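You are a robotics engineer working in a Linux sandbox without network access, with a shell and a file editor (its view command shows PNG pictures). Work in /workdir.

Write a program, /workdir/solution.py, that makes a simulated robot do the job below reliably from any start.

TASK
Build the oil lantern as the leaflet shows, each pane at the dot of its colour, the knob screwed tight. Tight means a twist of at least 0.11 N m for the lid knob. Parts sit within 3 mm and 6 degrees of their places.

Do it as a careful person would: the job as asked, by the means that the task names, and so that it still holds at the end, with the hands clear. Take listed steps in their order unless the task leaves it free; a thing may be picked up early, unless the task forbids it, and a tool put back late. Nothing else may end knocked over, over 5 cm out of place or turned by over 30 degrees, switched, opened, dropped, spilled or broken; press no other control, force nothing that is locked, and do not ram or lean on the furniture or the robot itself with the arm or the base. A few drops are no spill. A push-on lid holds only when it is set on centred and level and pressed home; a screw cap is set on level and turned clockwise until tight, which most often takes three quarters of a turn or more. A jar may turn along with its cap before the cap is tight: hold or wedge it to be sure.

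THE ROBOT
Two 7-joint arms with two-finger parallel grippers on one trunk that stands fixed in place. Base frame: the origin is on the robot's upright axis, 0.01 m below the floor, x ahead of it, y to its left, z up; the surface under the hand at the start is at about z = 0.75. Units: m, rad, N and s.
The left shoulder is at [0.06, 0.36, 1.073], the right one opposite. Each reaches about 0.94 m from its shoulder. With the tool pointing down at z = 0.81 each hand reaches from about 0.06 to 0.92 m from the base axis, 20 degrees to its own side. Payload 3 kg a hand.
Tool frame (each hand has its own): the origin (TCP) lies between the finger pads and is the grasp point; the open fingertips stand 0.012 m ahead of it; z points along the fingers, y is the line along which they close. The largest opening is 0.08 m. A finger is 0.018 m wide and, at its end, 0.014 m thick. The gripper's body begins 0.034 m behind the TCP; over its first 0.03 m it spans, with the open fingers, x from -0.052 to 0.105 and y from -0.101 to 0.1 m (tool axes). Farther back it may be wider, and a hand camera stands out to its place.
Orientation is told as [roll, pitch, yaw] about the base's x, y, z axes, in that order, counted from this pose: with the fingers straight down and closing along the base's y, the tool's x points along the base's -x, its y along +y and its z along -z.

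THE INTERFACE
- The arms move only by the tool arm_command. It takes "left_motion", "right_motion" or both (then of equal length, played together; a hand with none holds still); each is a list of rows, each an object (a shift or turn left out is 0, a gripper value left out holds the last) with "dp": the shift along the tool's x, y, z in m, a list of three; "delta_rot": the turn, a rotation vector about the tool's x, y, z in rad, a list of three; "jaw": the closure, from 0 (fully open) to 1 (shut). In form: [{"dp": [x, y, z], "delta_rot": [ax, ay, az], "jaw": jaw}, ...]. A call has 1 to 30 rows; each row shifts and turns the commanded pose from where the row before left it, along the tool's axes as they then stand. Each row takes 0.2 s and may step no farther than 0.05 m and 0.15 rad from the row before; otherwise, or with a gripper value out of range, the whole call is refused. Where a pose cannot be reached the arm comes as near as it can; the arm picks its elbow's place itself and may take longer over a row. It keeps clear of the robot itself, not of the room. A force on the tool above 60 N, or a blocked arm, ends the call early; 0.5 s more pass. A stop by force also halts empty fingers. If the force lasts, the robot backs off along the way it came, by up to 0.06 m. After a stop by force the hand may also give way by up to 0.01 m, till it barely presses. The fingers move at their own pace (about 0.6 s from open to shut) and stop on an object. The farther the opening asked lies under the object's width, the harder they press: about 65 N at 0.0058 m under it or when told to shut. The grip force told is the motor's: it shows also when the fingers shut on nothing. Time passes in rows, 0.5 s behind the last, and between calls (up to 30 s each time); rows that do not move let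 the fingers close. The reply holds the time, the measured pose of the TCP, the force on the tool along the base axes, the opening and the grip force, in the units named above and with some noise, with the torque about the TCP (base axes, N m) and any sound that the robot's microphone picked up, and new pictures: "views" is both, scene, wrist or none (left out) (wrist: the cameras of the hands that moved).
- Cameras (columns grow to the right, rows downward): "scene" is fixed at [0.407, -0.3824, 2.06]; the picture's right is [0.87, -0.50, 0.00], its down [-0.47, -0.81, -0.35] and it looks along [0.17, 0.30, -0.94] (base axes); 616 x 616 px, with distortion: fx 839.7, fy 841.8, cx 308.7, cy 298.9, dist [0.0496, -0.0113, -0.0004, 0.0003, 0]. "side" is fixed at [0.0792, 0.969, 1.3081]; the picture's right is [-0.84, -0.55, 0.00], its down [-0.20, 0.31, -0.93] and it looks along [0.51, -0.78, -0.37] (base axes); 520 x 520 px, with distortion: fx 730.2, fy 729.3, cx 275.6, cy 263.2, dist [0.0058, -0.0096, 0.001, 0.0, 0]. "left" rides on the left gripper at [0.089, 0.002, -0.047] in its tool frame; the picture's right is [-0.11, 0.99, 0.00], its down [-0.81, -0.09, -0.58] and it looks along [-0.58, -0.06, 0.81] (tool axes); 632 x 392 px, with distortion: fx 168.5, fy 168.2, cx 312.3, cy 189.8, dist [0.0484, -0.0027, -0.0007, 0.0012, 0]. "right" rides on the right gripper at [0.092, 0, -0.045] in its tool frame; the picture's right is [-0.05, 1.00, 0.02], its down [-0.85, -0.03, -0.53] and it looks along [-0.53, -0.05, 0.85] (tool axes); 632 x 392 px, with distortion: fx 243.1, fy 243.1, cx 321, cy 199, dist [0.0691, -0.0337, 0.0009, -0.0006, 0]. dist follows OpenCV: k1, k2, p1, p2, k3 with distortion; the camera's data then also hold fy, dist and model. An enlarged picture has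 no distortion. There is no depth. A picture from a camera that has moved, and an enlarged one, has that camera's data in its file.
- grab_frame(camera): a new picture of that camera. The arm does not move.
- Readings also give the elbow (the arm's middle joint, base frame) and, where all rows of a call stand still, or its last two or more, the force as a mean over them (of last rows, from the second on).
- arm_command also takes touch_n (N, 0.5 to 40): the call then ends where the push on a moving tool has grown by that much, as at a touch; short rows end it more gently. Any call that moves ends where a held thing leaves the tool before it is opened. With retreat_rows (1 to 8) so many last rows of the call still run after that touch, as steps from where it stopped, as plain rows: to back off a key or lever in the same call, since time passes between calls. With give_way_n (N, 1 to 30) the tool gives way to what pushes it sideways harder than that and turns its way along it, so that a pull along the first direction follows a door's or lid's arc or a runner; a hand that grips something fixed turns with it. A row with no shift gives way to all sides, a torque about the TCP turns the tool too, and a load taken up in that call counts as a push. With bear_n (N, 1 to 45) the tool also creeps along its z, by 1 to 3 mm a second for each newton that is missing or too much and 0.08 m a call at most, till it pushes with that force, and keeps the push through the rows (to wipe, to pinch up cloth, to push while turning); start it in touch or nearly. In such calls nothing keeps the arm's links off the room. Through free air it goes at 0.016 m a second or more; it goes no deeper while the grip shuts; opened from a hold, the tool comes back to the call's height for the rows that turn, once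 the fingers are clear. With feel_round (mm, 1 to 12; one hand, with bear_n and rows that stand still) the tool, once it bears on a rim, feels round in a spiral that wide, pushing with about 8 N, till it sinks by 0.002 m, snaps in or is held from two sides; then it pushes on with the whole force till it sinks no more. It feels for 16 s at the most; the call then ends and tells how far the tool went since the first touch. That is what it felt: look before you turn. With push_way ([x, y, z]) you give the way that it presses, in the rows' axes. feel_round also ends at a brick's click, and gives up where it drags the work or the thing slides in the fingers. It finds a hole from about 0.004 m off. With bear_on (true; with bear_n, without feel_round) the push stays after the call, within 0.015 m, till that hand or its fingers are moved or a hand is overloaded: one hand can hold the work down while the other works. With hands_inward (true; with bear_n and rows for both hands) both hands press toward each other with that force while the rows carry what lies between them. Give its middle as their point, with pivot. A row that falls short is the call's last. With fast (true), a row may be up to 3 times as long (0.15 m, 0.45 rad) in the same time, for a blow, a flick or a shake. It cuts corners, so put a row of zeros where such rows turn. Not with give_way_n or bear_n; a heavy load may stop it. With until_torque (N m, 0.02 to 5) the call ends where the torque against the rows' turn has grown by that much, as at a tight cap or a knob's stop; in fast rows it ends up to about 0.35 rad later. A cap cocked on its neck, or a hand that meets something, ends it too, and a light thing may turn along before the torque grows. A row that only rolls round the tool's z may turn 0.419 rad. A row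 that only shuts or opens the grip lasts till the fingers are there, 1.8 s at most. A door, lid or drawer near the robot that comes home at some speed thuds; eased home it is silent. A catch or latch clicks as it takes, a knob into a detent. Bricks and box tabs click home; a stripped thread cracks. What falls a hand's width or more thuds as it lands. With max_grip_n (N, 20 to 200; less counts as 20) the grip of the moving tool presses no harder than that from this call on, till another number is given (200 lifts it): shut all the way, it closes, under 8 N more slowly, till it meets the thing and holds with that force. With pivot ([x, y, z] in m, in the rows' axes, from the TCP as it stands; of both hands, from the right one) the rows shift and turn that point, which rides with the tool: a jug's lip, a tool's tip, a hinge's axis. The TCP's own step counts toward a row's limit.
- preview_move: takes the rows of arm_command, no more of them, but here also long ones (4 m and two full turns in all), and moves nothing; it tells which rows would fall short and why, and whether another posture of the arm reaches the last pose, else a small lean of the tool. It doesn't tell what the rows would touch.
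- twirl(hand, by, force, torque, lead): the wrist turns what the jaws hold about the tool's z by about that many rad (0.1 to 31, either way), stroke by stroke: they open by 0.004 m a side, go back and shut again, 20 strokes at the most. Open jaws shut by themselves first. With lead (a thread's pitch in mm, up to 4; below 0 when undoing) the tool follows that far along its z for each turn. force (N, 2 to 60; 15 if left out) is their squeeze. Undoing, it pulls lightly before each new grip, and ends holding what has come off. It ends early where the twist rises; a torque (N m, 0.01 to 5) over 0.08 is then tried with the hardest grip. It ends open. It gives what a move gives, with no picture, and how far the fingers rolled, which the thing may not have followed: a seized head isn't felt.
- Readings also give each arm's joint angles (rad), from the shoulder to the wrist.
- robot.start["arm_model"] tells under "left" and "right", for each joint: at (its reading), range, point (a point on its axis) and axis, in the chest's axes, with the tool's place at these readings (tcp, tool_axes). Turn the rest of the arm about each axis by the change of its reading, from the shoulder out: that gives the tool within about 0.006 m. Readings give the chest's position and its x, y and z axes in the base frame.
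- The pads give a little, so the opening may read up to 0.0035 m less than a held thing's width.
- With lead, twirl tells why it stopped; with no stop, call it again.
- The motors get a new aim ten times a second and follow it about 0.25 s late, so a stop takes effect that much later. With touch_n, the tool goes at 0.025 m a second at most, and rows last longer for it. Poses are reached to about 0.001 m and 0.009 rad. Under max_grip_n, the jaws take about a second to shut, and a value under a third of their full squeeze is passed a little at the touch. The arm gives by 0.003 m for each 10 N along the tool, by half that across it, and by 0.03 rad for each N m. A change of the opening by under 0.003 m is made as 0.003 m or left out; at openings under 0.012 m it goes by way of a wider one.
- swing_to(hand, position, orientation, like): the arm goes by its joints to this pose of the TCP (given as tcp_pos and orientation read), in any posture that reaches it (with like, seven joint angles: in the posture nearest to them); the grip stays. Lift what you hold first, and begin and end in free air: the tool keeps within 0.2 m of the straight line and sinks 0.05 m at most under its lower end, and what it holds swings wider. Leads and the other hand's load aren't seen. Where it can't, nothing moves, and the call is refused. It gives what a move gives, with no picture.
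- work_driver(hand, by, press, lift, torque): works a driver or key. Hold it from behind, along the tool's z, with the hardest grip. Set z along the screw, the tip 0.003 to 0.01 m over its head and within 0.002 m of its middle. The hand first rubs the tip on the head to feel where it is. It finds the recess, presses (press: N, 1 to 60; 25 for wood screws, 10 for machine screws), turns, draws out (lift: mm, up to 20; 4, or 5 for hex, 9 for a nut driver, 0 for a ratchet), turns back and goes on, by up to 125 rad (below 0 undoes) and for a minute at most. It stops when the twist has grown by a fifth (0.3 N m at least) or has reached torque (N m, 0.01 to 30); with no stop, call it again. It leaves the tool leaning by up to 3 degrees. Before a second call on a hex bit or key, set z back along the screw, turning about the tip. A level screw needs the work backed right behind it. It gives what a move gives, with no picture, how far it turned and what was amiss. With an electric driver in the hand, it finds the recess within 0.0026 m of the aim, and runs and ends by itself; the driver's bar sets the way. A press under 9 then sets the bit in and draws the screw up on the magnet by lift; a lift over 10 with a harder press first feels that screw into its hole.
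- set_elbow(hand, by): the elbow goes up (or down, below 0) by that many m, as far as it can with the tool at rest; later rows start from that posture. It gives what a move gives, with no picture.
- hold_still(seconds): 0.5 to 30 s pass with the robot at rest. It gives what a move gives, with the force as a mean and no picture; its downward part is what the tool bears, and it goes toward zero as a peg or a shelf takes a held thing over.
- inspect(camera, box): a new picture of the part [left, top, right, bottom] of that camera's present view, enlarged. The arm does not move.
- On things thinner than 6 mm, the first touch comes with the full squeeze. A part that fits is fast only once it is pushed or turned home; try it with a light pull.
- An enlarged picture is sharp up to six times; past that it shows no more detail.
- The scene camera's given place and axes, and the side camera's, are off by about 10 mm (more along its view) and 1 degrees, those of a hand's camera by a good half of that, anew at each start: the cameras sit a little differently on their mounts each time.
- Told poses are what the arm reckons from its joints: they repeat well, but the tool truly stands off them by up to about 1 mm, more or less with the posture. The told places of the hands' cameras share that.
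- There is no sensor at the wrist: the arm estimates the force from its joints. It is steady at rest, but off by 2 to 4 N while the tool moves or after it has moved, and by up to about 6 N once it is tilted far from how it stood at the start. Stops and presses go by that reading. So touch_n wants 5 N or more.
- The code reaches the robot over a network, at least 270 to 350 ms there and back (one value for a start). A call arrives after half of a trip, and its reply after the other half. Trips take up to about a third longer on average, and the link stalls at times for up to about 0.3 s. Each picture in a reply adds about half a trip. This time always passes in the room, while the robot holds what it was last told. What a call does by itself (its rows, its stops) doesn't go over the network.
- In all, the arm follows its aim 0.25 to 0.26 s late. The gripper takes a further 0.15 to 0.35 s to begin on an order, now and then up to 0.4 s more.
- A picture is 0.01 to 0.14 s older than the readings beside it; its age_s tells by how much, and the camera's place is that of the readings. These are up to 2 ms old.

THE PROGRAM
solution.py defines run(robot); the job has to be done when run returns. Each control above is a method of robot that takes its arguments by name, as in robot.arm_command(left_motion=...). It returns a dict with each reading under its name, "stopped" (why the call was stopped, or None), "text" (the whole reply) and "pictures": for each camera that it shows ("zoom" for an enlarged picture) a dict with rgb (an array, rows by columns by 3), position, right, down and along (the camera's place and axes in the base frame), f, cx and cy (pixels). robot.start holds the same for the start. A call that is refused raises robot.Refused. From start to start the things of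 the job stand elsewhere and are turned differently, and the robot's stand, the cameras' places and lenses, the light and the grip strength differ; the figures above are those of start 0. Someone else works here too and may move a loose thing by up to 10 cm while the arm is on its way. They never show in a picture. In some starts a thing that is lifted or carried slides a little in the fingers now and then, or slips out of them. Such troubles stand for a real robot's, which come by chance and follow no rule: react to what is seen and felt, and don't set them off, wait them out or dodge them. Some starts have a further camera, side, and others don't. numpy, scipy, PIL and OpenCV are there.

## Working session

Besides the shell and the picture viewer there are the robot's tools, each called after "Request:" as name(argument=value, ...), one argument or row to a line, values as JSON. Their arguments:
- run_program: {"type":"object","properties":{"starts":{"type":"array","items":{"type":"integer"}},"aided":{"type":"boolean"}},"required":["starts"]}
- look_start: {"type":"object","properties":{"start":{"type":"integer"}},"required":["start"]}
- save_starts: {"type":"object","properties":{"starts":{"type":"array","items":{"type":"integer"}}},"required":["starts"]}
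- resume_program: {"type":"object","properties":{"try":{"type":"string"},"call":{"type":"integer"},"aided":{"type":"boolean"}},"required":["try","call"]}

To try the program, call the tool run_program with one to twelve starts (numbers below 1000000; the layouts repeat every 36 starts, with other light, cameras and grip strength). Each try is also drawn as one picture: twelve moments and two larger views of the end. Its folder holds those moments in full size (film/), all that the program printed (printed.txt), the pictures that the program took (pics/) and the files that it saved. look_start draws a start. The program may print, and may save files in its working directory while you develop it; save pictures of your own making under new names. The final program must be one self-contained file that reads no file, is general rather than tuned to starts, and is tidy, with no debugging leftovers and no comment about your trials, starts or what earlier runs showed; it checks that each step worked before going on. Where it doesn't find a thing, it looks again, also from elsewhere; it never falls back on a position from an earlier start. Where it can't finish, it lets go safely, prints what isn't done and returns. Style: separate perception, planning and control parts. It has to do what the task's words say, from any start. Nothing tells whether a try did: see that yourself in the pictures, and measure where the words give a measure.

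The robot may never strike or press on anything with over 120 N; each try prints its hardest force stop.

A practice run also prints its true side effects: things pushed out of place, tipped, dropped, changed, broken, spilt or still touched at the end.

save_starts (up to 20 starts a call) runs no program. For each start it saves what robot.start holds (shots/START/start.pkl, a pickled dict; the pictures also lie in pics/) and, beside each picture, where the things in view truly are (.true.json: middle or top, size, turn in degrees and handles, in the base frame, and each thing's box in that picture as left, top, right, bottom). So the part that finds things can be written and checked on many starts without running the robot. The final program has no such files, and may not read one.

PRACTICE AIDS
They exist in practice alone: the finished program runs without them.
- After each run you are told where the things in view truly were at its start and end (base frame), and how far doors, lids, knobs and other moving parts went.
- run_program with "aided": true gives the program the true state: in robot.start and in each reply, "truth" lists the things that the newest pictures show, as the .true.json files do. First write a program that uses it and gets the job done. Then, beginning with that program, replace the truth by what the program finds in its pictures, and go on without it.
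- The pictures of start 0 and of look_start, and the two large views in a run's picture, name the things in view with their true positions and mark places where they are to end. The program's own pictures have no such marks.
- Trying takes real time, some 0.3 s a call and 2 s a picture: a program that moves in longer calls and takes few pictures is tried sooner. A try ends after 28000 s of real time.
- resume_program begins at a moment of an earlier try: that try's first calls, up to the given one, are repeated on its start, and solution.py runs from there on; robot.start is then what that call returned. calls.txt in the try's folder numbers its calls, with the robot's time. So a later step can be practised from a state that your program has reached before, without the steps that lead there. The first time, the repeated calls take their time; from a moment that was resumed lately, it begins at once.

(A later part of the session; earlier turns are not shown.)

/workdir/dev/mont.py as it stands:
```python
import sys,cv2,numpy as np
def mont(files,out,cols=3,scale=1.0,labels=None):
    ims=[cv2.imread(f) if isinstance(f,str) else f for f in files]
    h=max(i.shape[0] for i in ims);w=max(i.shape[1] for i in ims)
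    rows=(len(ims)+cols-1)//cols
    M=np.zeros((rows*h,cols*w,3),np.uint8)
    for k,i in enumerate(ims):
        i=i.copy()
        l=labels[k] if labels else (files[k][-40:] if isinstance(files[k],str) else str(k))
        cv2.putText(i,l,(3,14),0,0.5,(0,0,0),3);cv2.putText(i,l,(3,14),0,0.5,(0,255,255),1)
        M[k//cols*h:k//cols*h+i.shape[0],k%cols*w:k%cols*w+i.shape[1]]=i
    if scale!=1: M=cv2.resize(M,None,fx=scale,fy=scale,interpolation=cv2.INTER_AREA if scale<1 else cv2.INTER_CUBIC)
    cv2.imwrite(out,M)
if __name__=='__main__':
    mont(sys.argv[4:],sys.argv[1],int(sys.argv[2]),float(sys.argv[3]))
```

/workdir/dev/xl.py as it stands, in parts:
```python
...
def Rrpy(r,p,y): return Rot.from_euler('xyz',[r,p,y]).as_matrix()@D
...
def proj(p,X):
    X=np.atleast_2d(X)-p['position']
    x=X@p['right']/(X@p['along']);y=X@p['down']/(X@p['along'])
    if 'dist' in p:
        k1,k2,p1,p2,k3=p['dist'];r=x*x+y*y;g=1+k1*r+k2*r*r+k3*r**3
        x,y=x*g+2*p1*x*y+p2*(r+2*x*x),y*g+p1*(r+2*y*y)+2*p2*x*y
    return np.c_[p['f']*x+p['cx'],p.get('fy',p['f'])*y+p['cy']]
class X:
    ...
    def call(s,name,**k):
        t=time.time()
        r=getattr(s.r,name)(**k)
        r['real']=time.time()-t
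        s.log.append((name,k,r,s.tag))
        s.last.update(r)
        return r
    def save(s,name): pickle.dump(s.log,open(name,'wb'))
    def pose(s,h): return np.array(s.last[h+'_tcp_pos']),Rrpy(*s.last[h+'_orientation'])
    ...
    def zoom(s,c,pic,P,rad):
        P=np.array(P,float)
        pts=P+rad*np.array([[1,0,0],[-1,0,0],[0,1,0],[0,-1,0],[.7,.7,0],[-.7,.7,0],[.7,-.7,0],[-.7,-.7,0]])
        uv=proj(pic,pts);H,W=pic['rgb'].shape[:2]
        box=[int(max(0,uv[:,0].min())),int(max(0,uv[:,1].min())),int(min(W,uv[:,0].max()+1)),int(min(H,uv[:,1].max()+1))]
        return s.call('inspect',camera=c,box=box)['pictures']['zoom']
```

```bash
cd /workdir; d=$(ls -d runs/* | tail -1); ls $d/pics | tr '\n' ' '; python3 dev/mont.py view/m1.png 3 1 $d/pics/00[1-9]*.png  $d/pics/01[0-2]*.png; cat $d/pics/002*.json;cat $d/pics/001*.json | cut -c1-400; head -3 $d/calls.txt
```

```text
000_left.json 000_left.png 000_right.json 000_right.png 000_scene.json 000_scene.png 000_side.json 000_side.png 001_right.json 001_right.png 002_zoom.json 002_zoom.png 003_right.json 003_right.png 005_zoom.json 005_zoom.png 006_right.json 006_right.png 007_zoom.json 007_zoom.png 008_right.json 008_right.png 010_zoom.json 010_zoom.png 011_right.json 011_right.png 012_zoom.json 012_zoom.png 013_right.json 013_right.png 015_zoom.json 015_zoom.png 016_right.json 016_right.png 017_zoom.json 017_zoom.png {"position": [0.5694, -0.0822, 0.9317], "right": [-0.0903, 0.9958, 0.0206], "down": [0.8644, 0.0681, 0.498], "along": [0.4945, 0.0628, -0.8669], "f": 492.9, "cx": 343.5, "cy": 260.2, "age_s": 0.063}{"position": [0.5693, -0.0825, 0.931], "right": [-0.0897, 0.9959, 0.0184], "down": [0.8656, 0.0688, 0.4958], "along": [0.4926, 0.0604, -0.8682], "f": 196.4, "cx": 326.2, "cy": 191.2, "fy": 196.5, "dist":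 [0.0895, -0.0246, 0.0003, -0.0018, 0], "model": "radial", "age_s": 0.075}
1 1.7 s arm_command
2 2.1 s inspect
3 5.2 s arm_command
```

View /workdir/view/m1.png

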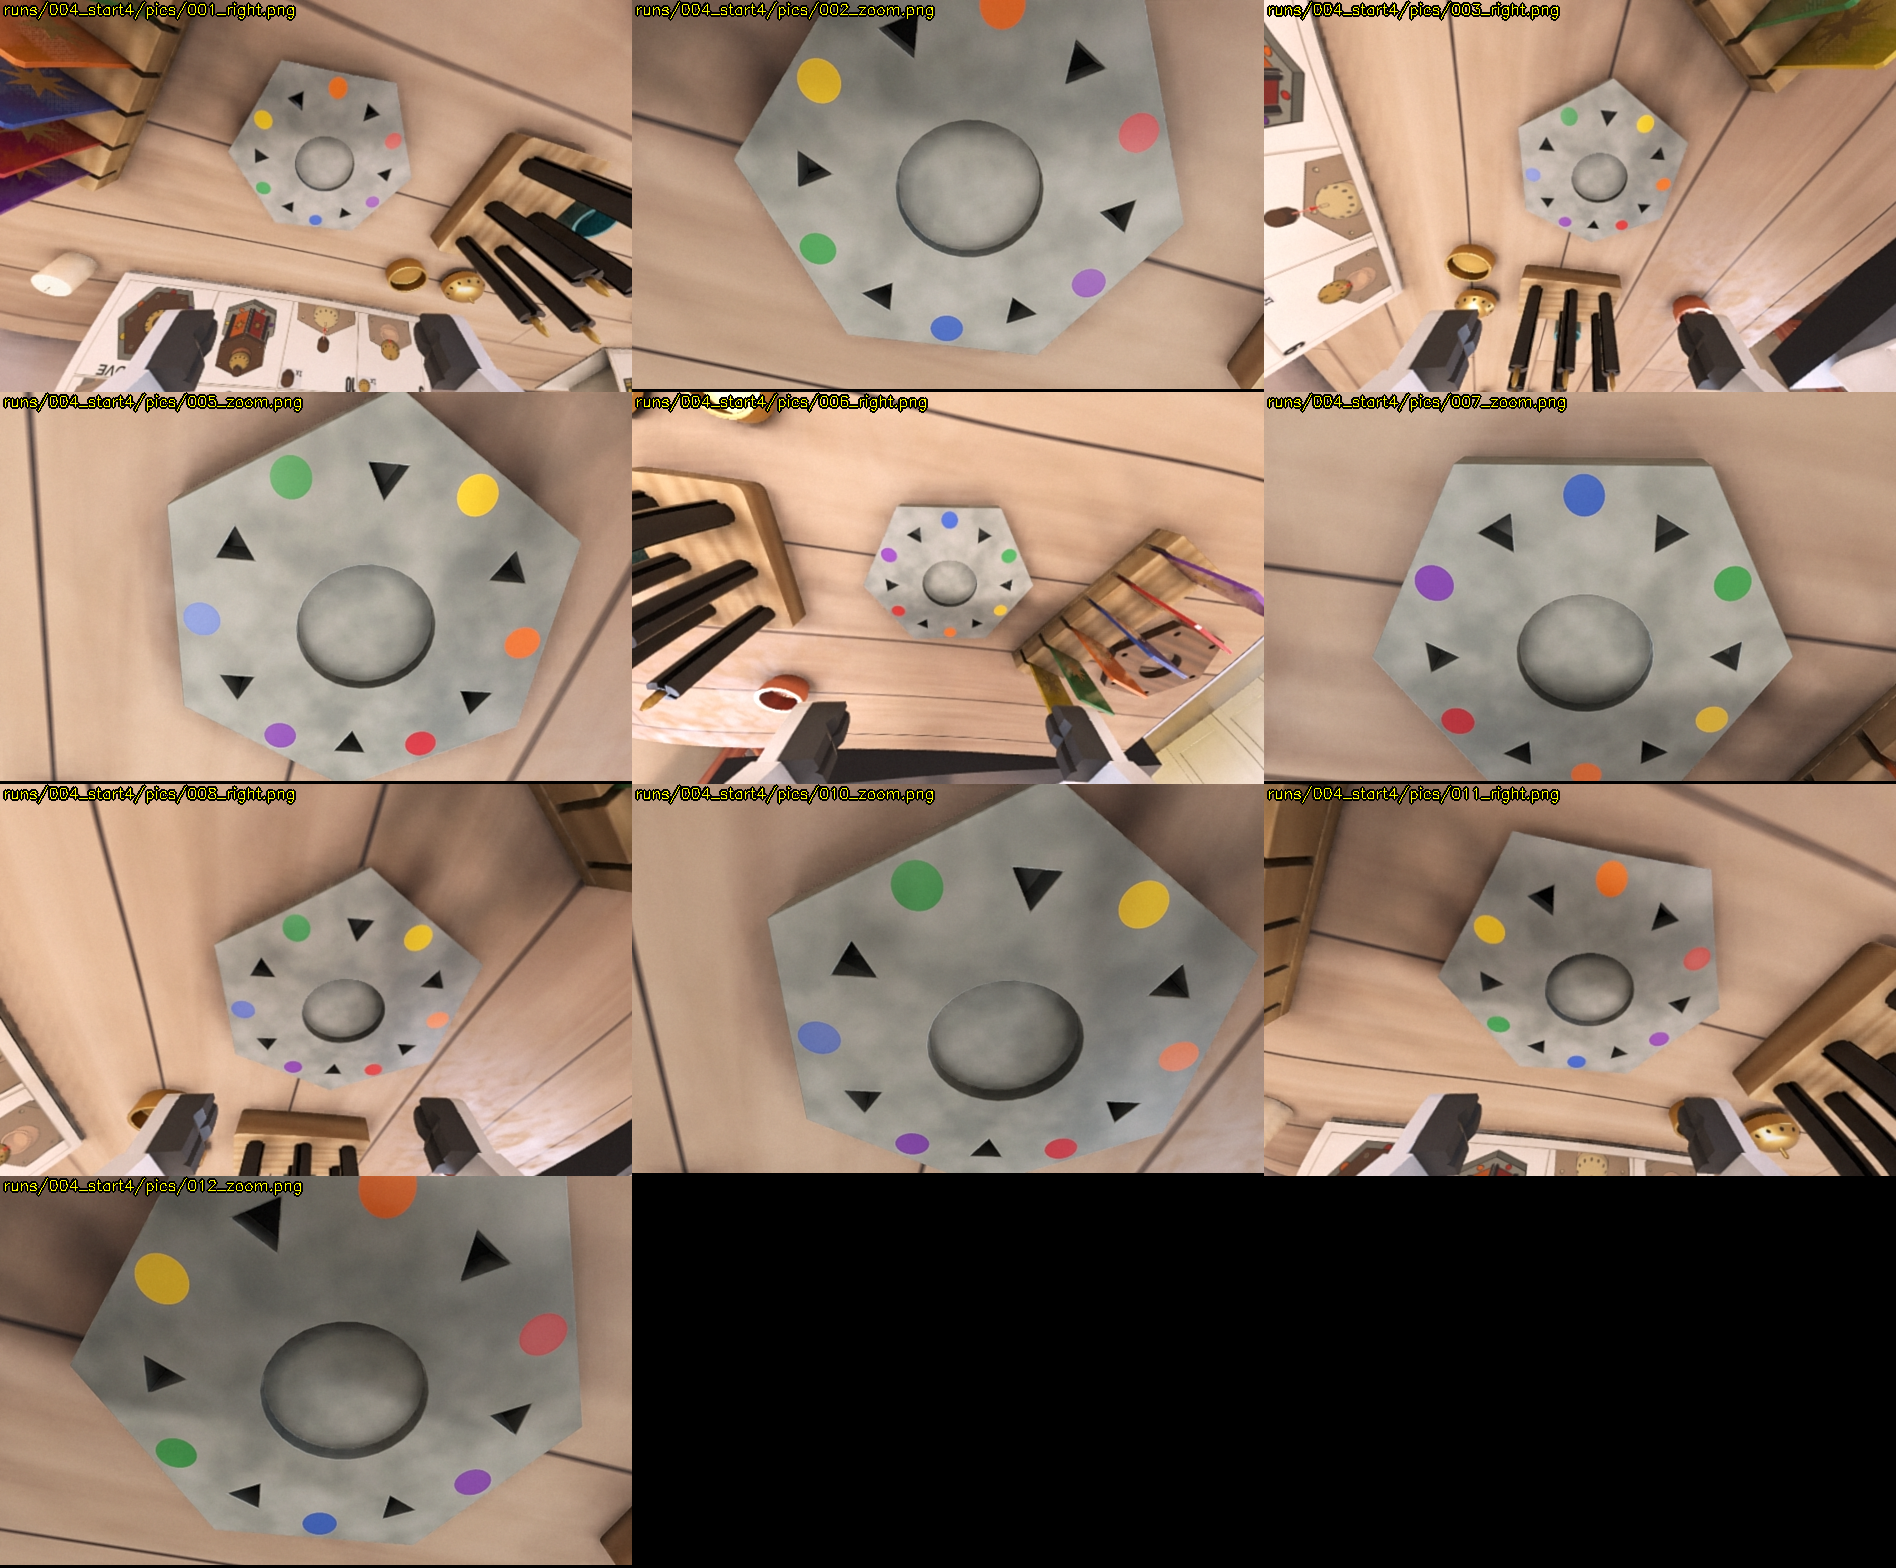

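```bash
cd /workdir; cat > dev/cal0.py <<'E'
import sys; sys.path.insert(0,'dev')
from xl import *
from scipy.optimize import least_squares
from scipy import ndimage as ndi
L=pickle.load(open('runs/004_start4/x1.pkl','rb'))
np.set_printoptions(precision=4,suppress=True,linewidth=150)
views=[];last=None
for n,k,r,t in L:
    if 'right_tcp_pos' in r: last=r
    for c,p in r.get('pictures',{}).items():
        if c in('zoom','right'):
            P=np.array(last['right_tcp_pos']);R=Rrpy(*last['right_orientation'])
            C=np.c_[p['right'],p['down'],p['along']]
            print(c,R.T@(p['position']-P),Rot.from_matrix(R.T@C).as_rotvec(), list(r.keys()) if c=='zoom' and not views else '')
            if n!='start': views.append(p)
B=np.array([0.66,-0.08,0.751])
obs=[]
for p in views:
    g=np.arange(-0.1,0.1,0.0002);Xg,Yg=np.meshgrid(g,g)
    W=np.stack([Xg+B[0],Yg+B[1],0*Xg+B[2]],-1)
    uv=proj(p,W.reshape(-1,3)).reshape(len(g),len(g),2).astype(np.float32)
    im=cv2.remap(p['rgb'],uv[...,0],uv[...,1],cv2.INTER_CUBIC,borderValue=(255,0,0)).astype(float)
    sat=(im.max(2)-im.min(2));gr=im.mean(2)
    med=np.median(gr[np.hypot(Xg,Yg)<0.05])
    o=[]
    for kind,m,amin,amax in(('dot',sat>40,90,190),('tri',(gr<0.68*med)&(sat<30),45,110)):
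        lab,n=ndi.label(ndi.binary_opening(m,iterations=2))
        for i in range(1,n+1):
            mm=lab==i;a=mm.sum()*0.04
            if amin<a<amax:
                c=W[mm].mean(0);rr=np.hypot(*(c-B)[:2])
                if 0.04<rr<0.075:
                    if kind=='dot':
                        inn=im[ndi.binary_erosion(mm,iterations=8)].mean(0);big=ndi.binary_dilation(mm,iterations=8);out=im[ndi.binary_dilation(big,iterations=3)&~big].mean(0)
                        w=((im-out)@(inn-out)/((inn-out)@(inn-out))>0.5)&big
                        c=W[w].mean(0);a=w.sum()*0.04
                    o.append((kind,c,a,proj(p,c)[0]))
    obs.append(o);print(len(o),[round(x[2]) for x in o])
ang=np.array([np.arctan2(*(c-B)[1::-1]) for k,c,a,u in obs[1] if k=='tri']);y0=np.angle(np.exp(6j*ang).mean())/6
def cam(p,x):
    C=np.c_[p['right'],p['down'],p['along']];q=dict(p);q['position']=p['position']+C@x[:3];C=C@Rot.from_rotvec(x[3:6]).as_matrix()
    q['right'],q['down'],q['along']=C.T;return q
def res(x,sel,mm=False):
    out=[]
    for i in sel:
        q=cam(views[i],x[6:]);e=[]
        for k,c,a,u in obs[i]:
            off=0 if k=='tri' else np.pi/6
            j=np.round((np.arctan2(*(c-B)[1::-1])-y0-off)/(np.pi/3));th=x[3]+off+j*np.pi/3;r=x[4] if k=='tri' else x[5]
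            X=x[:3]+r*np.array([np.cos(th),np.sin(th),0])
            e.append((proj(q,X)[0]-u)/q['f']*((X-q['position'])@q['along'])*1e3)
        out.append(np.array(e))
    return out if mm else np.concatenate(out).ravel()
for sel in (range(14),range(1,14,2),range(0,14,2),[1,3,5,7,9,11],[1,5,7,13]):
    s=least_squares(res,np.r_[B,y0,.056,.06,np.zeros(6)],args=(sel,),x_scale=1e-3)
    print(s.x*1e3,np.sqrt(np.mean(s.fun**2)))
    if len(sel)==14:
        for e in res(s.x,sel,True): print('   ',e.mean(0),e.std(0))
E
python3 dev/cal0.py
```

```text
right [ 0.0905 -0.0018 -0.0405] [-0.4368 -0.3689  1.4488] 
right [ 0.0909 -0.0023 -0.0403] [-0.4389 -0.3683  1.4482] 
zoom [ 0.0908 -0.002  -0.041 ] [-0.4427 -0.3683  1.4478] 
right [ 0.0905 -0.0024 -0.0401] [-0.4366 -0.3696  1.4479] 
zoom [ 0.091  -0.0022 -0.0397] [-0.436  -0.369   1.4523] 
right [ 0.0906 -0.0021 -0.0404] [-0.4364 -0.3656  1.4493] 
zoom [ 0.0905 -0.0021 -0.0401] [-0.4365 -0.3667  1.4517] 
right [ 0.0905 -0.0022 -0.0402] [-0.4339 -0.3691  1.4486] 
zoom [ 0.0902 -0.0018 -0.0402] [-0.434  -0.3696  1.4505] 
right [ 0.0904 -0.0021 -0.0399] [-0.4383 -0.3692  1.4486] 
zoom [ 0.0903 -0.0021 -0.0404] [-0.4388 -0.3686  1.4442] 
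right [ 0.0905 -0.0022 -0.0399] [-0.4395 -0.3674  1.449 ] 
zoom [ 0.09   -0.0018 -0.0396] [-0.4391 -0.3677  1.4504] 
right [ 0.0908 -0.0021 -0.0399] [-0.4369 -0.3704  1.4484] 
zoom [ 0.0911 -0.0021 -0.04  ] [-0.4363 -0.3707  1.4504] 
7 [164, 163, 161, 98, 89, 90, 90]
7 [172, 169, 169, 98, 94, 93, 94]
7 [168, 158, 162, 94, 91, 90, 90]
7 [172, 174, 168, 93, 94, 95, 92]
7 [166, 167, 167, 85, 88, 90, 93]
10 [169, 171, 171, 169, 92, 93, 105, 94, 102, 95]
7 [185, 186, 176, 103, 105, 97, 92]
7 [188, 190, 181, 103, 103, 100, 96]
7 [182, 179, 175, 110, 89, 88, 97]
8 [187, 183, 180, 108, 95, 109, 96, 99]
9 [176, 177, 182, 101, 93, 103, 102, 102, 95]
9 [181, 182, 185, 101, 97, 106, 101, 103, 99]
7 [169, 164, 166, 87, 99, 95, 82]
7 [174, 172, 173, 93, 96, 96, 89]
[ 645.1821  -78.1152  756.0784 -580.6742   57.9787   63.2785   -6.4222    1.6846    7.4001   -7.6685   14.8262  -10.7811] 0.2572293921096524
    [ 0.1405 -0.3293] [0.1439 0.1635]
    [-0.1305 -0.0863] [0.0865 0.0974]
    [ 0.1476 -0.2208] [0.1525 0.1797]
    [-0.387   0.0537] [0.0433 0.1266]
    [0.3324 0.3553] [0.096  0.1235]
    [-0.0144  0.1429] [0.0574 0.1311]
    [-0.034   0.1273] [0.0837 0.1697]
    [-0.2352 -0.0715] [0.0533 0.1379]
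    [0.3879 0.5259] [0.1505 0.2172]
    [-0.17   -0.1034] [0.1393 0.1903]
    [ 0.194  -0.3874] [0.1232 0.1771]
    [-0.0763  0.0511] [0.0783 0.1494]
    [-0.0913 -0.0619] [0.1469 0.1164]
    [-0.0982  0.0497] [0.1124 0.0915]
[ 645.1905  -78.0395  755.8697 -582.8343   57.7746   63.053    -6.4627    1.6094    8.197    -7.8024   14.1777   -9.4347] 0.13743919447422914
[ 645.1715  -78.1523  756.307  -581.0138   58.1937   63.5171   -6.1528    1.7615    6.5727   -7.579    14.15     -9.8792] 0.28859296447972566
[ 645.0891  -80.6931  744.6629 -409.5362   57.8008   63.0838  -21.2674   -2.7772   18.2324   -3.7167  100.4266 -159.1007] 0.11890840273802411
[ 645.3312  -77.765   756.3699 -601.5992   57.9939   63.2552   -5.3092    1.609     7.138    -9.5291    7.3816    8.1776] 0.10219279808154144
```

```bash
cd /workdir; cat > solution.py <<'E'
import sys,os; sys.path.insert(0,'/workdir/dev')
from xl import *
def run(robot):
    x=X(robot); h='right'
    rng=np.random.default_rng(0)
    B=np.array([0.645,-0.078,0.756])
    cmd=list(x.pose(h));cmd[1]=Rrpy(0,0,0)
    def go(p,R,n=None,still=0,**k):
        rows=x.rows(*cmd,p,R,n=n)+[{'dp':[0,0,0]}]*still
        x.call('arm_command',right_motion=rows,**k);cmd[:]=p,R
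        q,Q=x.pose(h)
        print(x.tag,np.round((p-B)*1e3,1),'err',np.round((q-p)*1e3,1),np.round(Rot.from_matrix(Q@R.T).as_rotvec()*1e3,0),x.last['right_joint angles'])
    R=Rrpy(0,0,0);P=B+(0,0,0.1)
    go(P,R)
    for i in range(5):
        z=x.call('inspect',camera=h,box=[200,100,400,250])['pictures']['zoom'];print(z['position'],z['right'],z['along'])
    x.tag='still'
    for i in range(3): go(P,R)
    x.tag='creep'
    for d in list(range(1,9))+list(range(7,-1,-1)): go(P+np.array([0,1,0])*d*0.0003,Rrpy(0,0,0.002*d))
    x.tag='creepx'
    for d in list(range(1,7))+list(range(5,-1,-1)): go(P+np.array([1,0,0])*d*0.0003,R)
    for n,mag in((1,0.004),(1,0.02),(10,0.004)):
        for i in range(4):
            v=rng.normal(size=3);v*=mag/np.linalg.norm(v)
            p1=P+v;R1=Rrpy(*rng.normal(size=3)*mag*2)
            x.call('arm_command',right_motion=x.rows(*cmd,p1,R1));cmd[:]=p1,R1
            x.tag=f'back{n},{np.round(v*1e3)}';go(P,R,n=n)
    x.tag='down'
    for d in range(1,6): go(P-np.array([0,0,0.005*d]),R,touch_n=8)
    x.save('x1.pkl')
    print('.'*3000)
E
cat > dev/pr.sh <<'E'
d=$(ls -d /workdir/runs/* | tail -1); echo $d; grep -v '^\.\.\.\.' $d/printed.txt | grep -v '^ *$'
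E
chmod +x dev/pr.sh; sed -i "s/print('.'\*3000)/print(' '*3000)/" solution.py
```

```text
(no output)
```

Request:
run_program(
  starts=[4],
  aided=true,
)

```text
start 4: the program ran to its end; ended at 72 s after 66 calls; force stops 0; side effects: none; picture: runs/005_start4/film.png
truly, at the start (base frame, m): grooved post middle [0.64, 0.15, 0.798], turned -158.0 degrees; grooved post middle [0.63, 0.102, 0.798], turned -31.0 degrees; grooved post middle [0.686, 0.141, 0.798], turned 62.0 degrees; grooved post middle [0.676, 0.093, 0.798], turned 169.0 degrees; grooved post middle [0.732, 0.132, 0.798], turned -171.0 degrees; grooved post middle [0.722, 0.084, 0.798], turned 84.0 degrees; red pane middle [0.623, -0.267, 0.783], turned -127.0 degrees; orange pane middle [0.569, -0.227, 0.783], turned -127.0 degrees; yellow pane middle [0.516, -0.187, 0.783], turned 53.0 degrees; green pane middle [0.542, -0.207, 0.783], turned -127.0 degrees; blue pane middle [0.596, -0.247, 0.783], turned -127.0 degrees; purple pane middle [0.65, -0.287, 0.783], turned 53.0 degrees; drip dish middle [0.801, 0.047, 0.746], turned -101.0 degrees; candle cup middle [0.685, 0.204, 0.75], turned 24.0 degrees; votive candle middle [0.8, -0.356, 0.755], turned 47.0 degrees; lantern crown middle [0.497, -0.344, 0.744], turned -115.0 degrees
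truly, at the end (base frame, m): grooved post middle [0.64, 0.15, 0.798], turned -158.0 degrees; grooved post middle [0.63, 0.102, 0.798], turned -31.0 degrees; grooved post middle [0.686, 0.141, 0.798], turned 62.0 degrees; grooved post middle [0.676, 0.093, 0.798], turned 169.0 degrees; grooved post middle [0.732, 0.132, 0.798], turned -171.0 degrees; grooved post middle [0.722, 0.084, 0.798], turned 84.0 degrees; red pane middle [0.623, -0.267, 0.783], turned -127.0 degrees; orange pane middle [0.569, -0.227, 0.783], turned -127.0 degrees; yellow pane middle [0.516, -0.187, 0.783], turned 53.0 degrees; green pane middle [0.542, -0.207, 0.783], turned -127.0 degrees; blue pane middle [0.596, -0.247, 0.783], turned -127.0 degrees; purple pane middle [0.65, -0.287, 0.783], turned 53.0 degrees; drip dish middle [0.801, 0.047, 0.746], turned -101.0 degrees; candle cup middle [0.685, 0.204, 0.75], turned 24.0 degrees; votive candle middle [0.8, -0.356, 0.755], turned 47.0 degrees; lantern crown middle [0.497, -0.344, 0.744], turned -115.0 degrees
```

```bash
cd /workdir; dev/pr.sh | head -42
```

```text
/workdir/runs/005_start4
 [  0.   0. 100.] err [ 0.5 -0.8  0.4] [0. 0. 0.] [0.319, 0.585, 0.138, 1.824, -0.112, 0.742, 0.518]
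[ 0.5546 -0.0809  0.8967] [-0.0906  0.9957  0.0208] [ 0.4946  0.063  -0.8668]
[ 0.5546 -0.0809  0.8966] [-0.0907  0.9956  0.0207] [ 0.4945  0.063  -0.8669]
[ 0.5546 -0.0809  0.8966] [-0.0907  0.9956  0.0207] [ 0.4944  0.063  -0.8669]
[ 0.5546 -0.0809  0.8966] [-0.0907  0.9956  0.0207] [ 0.4944  0.063  -0.8669]
[ 0.5546 -0.0809  0.8966] [-0.0907  0.9956  0.0207] [ 0.4944  0.063  -0.8669]
still [  0.   0. 100.] err [0.  0.2 0.2] [0. 0. 0.] [0.321, 0.586, 0.138, 1.822, -0.113, 0.742, 0.52]
still [  0.   0. 100.] err [0.  0.2 0.1] [0. 0. 0.] [0.321, 0.586, 0.138, 1.822, -0.113, 0.742, 0.52]
still [  0.   0. 100.] err [0.  0.2 0.2] [0. 0. 0.] [0.321, 0.586, 0.138, 1.822, -0.113, 0.742, 0.52]
creep [  0.    0.3 100. ] err [ 0.  -0.1  0.2] [ 0.  0. -2.] [0.321, 0.586, 0.138, 1.822, -0.113, 0.742, 0.52]
creep [  0.    0.6 100. ] err [ 0.  -0.4  0.2] [ 0.  0. -4.] [0.321, 0.586, 0.138, 1.822, -0.113, 0.742, 0.52]
creep [  0.    0.9 100. ] err [0.2 0.5 0.2] [0. 0. 3.] [0.321, 0.586, 0.14, 1.82, -0.115, 0.744, 0.515]
creep [  0.    1.2 100. ] err [0.2 0.1 0.2] [0. 0. 1.] [0.321, 0.586, 0.14, 1.82, -0.115, 0.744, 0.515]
creep [  0.    1.5 100. ] err [ 0.2 -0.2  0.3] [ 0.  0. -1.] [0.321, 0.586, 0.14, 1.82, -0.115, 0.744, 0.515]
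creep [  0.    1.8 100. ] err [0.1 0.5 0.2] [ 0.  0. -3.] [0.323, 0.588, 0.14, 1.819, -0.115, 0.744, 0.515]
creep [  0.    2.1 100. ] err [0.2 0.2 0.2] [ 0.  0. -5.] [0.323, 0.588, 0.14, 1.819, -0.115, 0.744, 0.515]
creep [  0.    2.4 100. ] err [ 0.2 -0.1  0.3] [0. 0. 2.] [0.321, 0.588, 0.141, 1.819, -0.115, 0.744, 0.508]
creep [  0.    2.1 100. ] err [0.2 0.2 0.2] [0. 0. 4.] [0.321, 0.588, 0.141, 1.819, -0.115, 0.744, 0.508]
creep [  0.    1.8 100. ] err [0.2 0.5 0.2] [ 0.  0. -3.] [0.323, 0.588, 0.14, 1.819, -0.113, 0.744, 0.515]
creep [  0.    1.5 100. ] err [0.1 0.1 0.2] [ 0.  0. -1.] [0.321, 0.586, 0.14, 1.82, -0.113, 0.744, 0.515]
creep [  0.    1.2 100. ] err [0.  0.4 0.2] [0. 0. 1.] [0.321, 0.586, 0.14, 1.82, -0.113, 0.744, 0.515]
creep [  0.    0.9 100. ] err [0.  0.7 0.2] [0. 0. 3.] [0.321, 0.586, 0.14, 1.82, -0.113, 0.744, 0.515]
creep [  0.    0.6 100. ] err [0.1 1.  0.2] [0. 0. 5.] [0.321, 0.586, 0.14, 1.82, -0.113, 0.744, 0.515]
creep [  0.    0.3 100. ] err [0.1 0.1 0.2] [ 0.  0. -2.] [0.321, 0.586, 0.138, 1.822, -0.112, 0.742, 0.52]
creep [  0.   0. 100.] err [0.1 0.4 0.2] [0. 0. 0.] [0.321, 0.586, 0.138, 1.822, -0.113, 0.742, 0.52]
creepx [  0.3   0.  100. ] err [-0.2  0.5  0.2] [0. 0. 0.] [0.321, 0.586, 0.138, 1.822, -0.113, 0.742, 0.52]
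creepx [  0.6   0.  100. ] err [-0.5  0.5  0.2] [0. 0. 0.] [0.321, 0.586, 0.138, 1.822, -0.113, 0.742, 0.52]
creepx [  0.9   0.  100. ] err [0.2 0.3 0.2] [0. 2. 0.] [0.321, 0.588, 0.138, 1.817, -0.113, 0.744, 0.52]
creepx [  1.2   0.  100. ] err [0.  0.3 0.3] [0. 0. 0.] [0.321, 0.588, 0.138, 1.817, -0.113, 0.744, 0.52]
creepx [  1.5   0.  100. ] err [-0.3  0.3  0.3] [0. 0. 0.] [0.321, 0.588, 0.138, 1.817, -0.113, 0.744, 0.52]
creepx [  1.8   0.  100. ] err [-0.6  0.3  0.3] [0. 0. 0.] [0.321, 0.588, 0.138, 1.817, -0.113, 0.744, 0.52]
creepx [  1.5   0.  100. ] err [-0.3  0.3  0.3] [0. 0. 0.] [0.321, 0.588, 0.138, 1.817, -0.113, 0.744, 0.52]
creepx [  1.2   0.  100. ] err [0.  0.3 0.3] [0. 0. 0.] [0.321, 0.588, 0.138, 1.817, -0.113, 0.744, 0.52]
creepx [  0.9   0.  100. ] err [0.3 0.3 0.3] [0. 0. 0.] [0.321, 0.588, 0.138, 1.817, -0.113, 0.744, 0.52]
creepx [  0.6   0.  100. ] err [0.6 0.3 0.3] [0. 0. 0.] [0.321, 0.588, 0.138, 1.817, -0.113, 0.744, 0.52]
creepx [  0.3   0.  100. ] err [0.  0.4 0.5] [0. 0. 0.] [0.321, 0.586, 0.138, 1.822, -0.113, 0.742, 0.52]
creepx [  0.   0. 100.] err [0.3 0.4 0.3] [0. 0. 0.] [0.321, 0.586, 0.138, 1.822, -0.113, 0.742, 0.52]
back1,[ 1. -1.  4.] [  0.   0. 100.] err [-0.2  0.3 -0.1] [0. 2. 0.] [0.323, 0.586, 0.138, 1.822, -0.113, 0.742, 0.52]
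back1,[ 3.  2. -2.] [  0.   0. 100.] err [ 0.1  0.3 -0.4] [0. 0. 0.] [0.323, 0.586, 0.138, 1.822, -0.112, 0.74, 0.52]
back1,[-4. -0. -2.] [  0.   0. 100.] err [-0.2  0.4  0.1] [0. 0. 0.] [0.323, 0.585, 0.138, 1.824, -0.112, 0.74, 0.52]
back1,[ 1.  4. -0.] [  0.   0. 100.] err [-0.3  0.5  0.1] [0. 0. 0.] [0.323, 0.585, 0.138, 1.824, -0.112, 0.74, 0.52]
```

```bash
cd /workdir; cat > solution.py <<'E'
import sys,os; sys.path.insert(0,'/workdir/dev')
from xl import *
def run(robot):
    x=X(robot)
    S=robot.start['pictures']
    mount={}
    for h in('left','right'):
        P,R=x.pose(h);p=S[h];mount[h]=(R.T@(p['position']-P),R.T@np.c_[p['right'],p['down'],p['along']])
    def cam(h):
        P,R=x.pose(h);q=dict(S[h]);q['position']=P+R@mount[h][0];q['right'],q['down'],q['along']=(R@mount[h][1]).T;return q
    def look(h,T,rad): return x.zoom(h,cam(h),T,rad)
    def onplane(p,u,v,z):
        n=cv2.undistortPoints(np.array([[[u,v]]],float),np.array([[p['f'],0,p['cx']],[0,p['fy'],p['cy']],[0,0,1]]),p['dist'])[0,0]
        d=n[0]*p['right']+n[1]*p['down']+p['along'];return p['position']+d*(z-p['position'][2])/d[2]
    off=np.array([0.801,0.047,0.754])-onplane(S['scene'],303.3,222.7,0.754)
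    sc=lambda u,v,z:onplane(S['scene'],u,v,z)+off
    lid=sc(263,215.5,0.752);knob=sc(164,224.5,0.752);chim=sc(237.3,378.5,0.757)
    print(off,lid,knob,chim)
    B=np.array([0.645,-0.078,0.756])
    def calib(h,sg):
        x.tag='cal_'+h
        for p,o in [((0,0,.13),(0,0,0)),((0,0,.13),(0,0,1.5*sg)),((0,0,.13),(0,0,3.0*sg)),((0,0,.13),(0,0,-1.2*sg)),((0.03,0,.11),(0,0.5,0)),((-0.05,0,.09),(0,-0.3,0))]:
            x.go(h,B+p,Rrpy(*o),still=2,v=False) if abs(o[2])!=1.2 else (x.go(h,B+p,Rrpy(0,0,sg),v=False),x.go(h,B+p,Rrpy(*o),still=2,v=False))
            look(h,B,0.095)
    def views(h,name,T,rad,yaws,d=0.06,pitch=0,up=0.9):
        x.tag=name;T=np.array(T,float)
        for i,y in enumerate(yaws):
            y,pitch=y if isinstance(y,tuple) else (y,0)
            R=Rrpy(0,pitch,y);p=T-R[:,2]*d
            if i==0: x.go(h,[p[0],p[1],max(up,p[2])],R,v=False)
            x.go(h,p,R,still=2,v=False);look(h,T,rad)
            if x.last['stopped']: print(name,x.last['stopped'])
        x.go(h,[p[0],p[1],max(up,p[2])],R,v=False)
    h='right';calib(h,1)
    views(h,'pane',[0.516,-0.187,0.79],0.055,[-0.65,0.1,0.92,(0.92,0.4)],0.07)
    views(h,'pane2',[0.65,-0.287,0.79],0.055,[0.92,1.7,2.5],0.07)
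    views(h,'crown',[0.497,-0.344,0.749],0.085,[2.5,1.2,0,(0,0.4)],0.08)
    views(h,'candle',[0.8,-0.356,0.76],0.035,[0,1.5,(0,-0.4)],0.07)
    x.go(h,[0.5,-0.3,1.0],Rrpy(0,0,0),v=False)
    h='left';calib(h,-1)
    views(h,'posttop',[0.63,0.102,0.841],0.018,[0,-1.0,-2.0,(0,0.5)],0.05,up=.92)
    views(h,'rack',[0.68,0.117,0.80],0.1,[0,-1.5],0.11,up=.92)
    views(h,'lid',lid,0.04,[0,-1.5,1.2],0.13)
    views(h,'dish',[0.79,0.05,0.75],0.045,[0,-1.5,1.2],0.13)
    views(h,'cup',[0.685,0.204,0.755],0.035,[0,-1.5,-3],0.11)
    views(h,'knob',knob,0.02,[-3,-1.5,0],0.10)
    views(h,'chim',chim,0.04,[0,-1.5,(0,-0.3)],0.05)
    x.go(h,[0.4,0.4,1.0],Rrpy(0,0,0),v=False)
    x.save('x1.pkl')
    print(' '*3000)
E
```

```text
(no output)
```

Request:
run_program(
  starts=[4],
  aided=true,
)

```text
start 4: the program ran to its end; ended at 200 s after 120 calls; force stops 0; side effects: none; picture: runs/006_start4/film.png
truly, at the start (base frame, m): grooved post middle [0.64, 0.15, 0.798], turned -158.0 degrees; grooved post middle [0.63, 0.102, 0.798], turned -31.0 degrees; grooved post middle [0.686, 0.141, 0.798], turned 62.0 degrees; grooved post middle [0.676, 0.093, 0.798], turned 169.0 degrees; grooved post middle [0.732, 0.132, 0.798], turned -171.0 degrees; grooved post middle [0.722, 0.084, 0.798], turned 84.0 degrees; red pane middle [0.623, -0.267, 0.783], turned -127.0 degrees; orange pane middle [0.569, -0.227, 0.783], turned -127.0 degrees; yellow pane middle [0.516, -0.187, 0.783], turned 53.0 degrees; green pane middle [0.542, -0.207, 0.783], turned -127.0 degrees; blue pane middle [0.596, -0.247, 0.783], turned -127.0 degrees; purple pane middle [0.65, -0.287, 0.783], turned 53.0 degrees; drip dish middle [0.801, 0.047, 0.746], turned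 -101.0 degrees; candle cup middle [0.685, 0.204, 0.75], turned 24.0 degrees; votive candle middle [0.8, -0.356, 0.755], turned 47.0 degrees; lantern crown middle [0.497, -0.344, 0.744], turned -115.0 degrees
truly, at the end (base frame, m): grooved post middle [0.64, 0.15, 0.798], turned -158.0 degrees; grooved post middle [0.63, 0.102, 0.798], turned -31.0 degrees; grooved post middle [0.686, 0.141, 0.798], turned 62.0 degrees; grooved post middle [0.676, 0.093, 0.798], turned 169.0 degrees; grooved post middle [0.732, 0.132, 0.798], turned -171.0 degrees; grooved post middle [0.722, 0.084, 0.798], turned 84.0 degrees; red pane middle [0.623, -0.267, 0.783], turned -127.0 degrees; orange pane middle [0.569, -0.227, 0.783], turned -127.0 degrees; yellow pane middle [0.516, -0.187, 0.783], turned 53.0 degrees; green pane middle [0.542, -0.207, 0.783], turned -127.0 degrees; blue pane middle [0.596, -0.247, 0.783], turned -127.0 degrees; purple pane middle [0.65, -0.287, 0.783], turned 53.0 degrees; drip dish middle [0.801, 0.047, 0.746], turned -101.0 degrees; candle cup middle [0.685, 0.204, 0.75], turned 24.0 degrees; votive candle middle [0.8, -0.356, 0.755], turned 47.0 degrees; lantern crown middle [0.497, -0.344, 0.744], turned -115.0 degrees
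```

```bash
cd /workdir; dev/pr.sh | head -42; cat > dev/sheet.py <<'E'
import sys,pickle,cv2;sys.path.insert(0,'/workdir/dev')
from mont import mont
L=pickle.load(open(sys.argv[1],'rb'));tags=sys.argv[5:]
ims=[];lab=[]
for i,(n,k,r,t) in enumerate(L):
    if t in tags or not tags and i>0:
        for c,p in r.get('pictures',{}).items(): ims.append(p['rgb'][...,::-1].copy());lab.append(f'{i} {t}')
mont(ims,sys.argv[2],int(sys.argv[3]),float(sys.argv[4]),lab)
E
d=$(ls -d runs/* | tail -1); python3 dev/sheet.py $d/x1.pkl view/m1.png 3 1 pane pane2 posttop rack candle;python3 dev/sheet.py $d/x1.pkl view/m2.png 4 0.75 crown lid dish cup knob chim
python3 - <<E
import pickle
L=pickle.load(open('$d/x1.pkl','rb'))
S={}
for n,k,r,t in L:
    for q in r.get('truth') or []: S[q['name']]=q
for n,q in S.items():
    if not any(k in n for k in('post','pane','dish','candle','crown')): print(q)
E
```

```text
/workdir/runs/006_start4
[ 0.00889494 -0.00100778  0.        ] [0.81124862 0.12637809 0.752     ] [0.78055702 0.31600748 0.752     ] [0.49371941 0.14919593 0.757     ]
```

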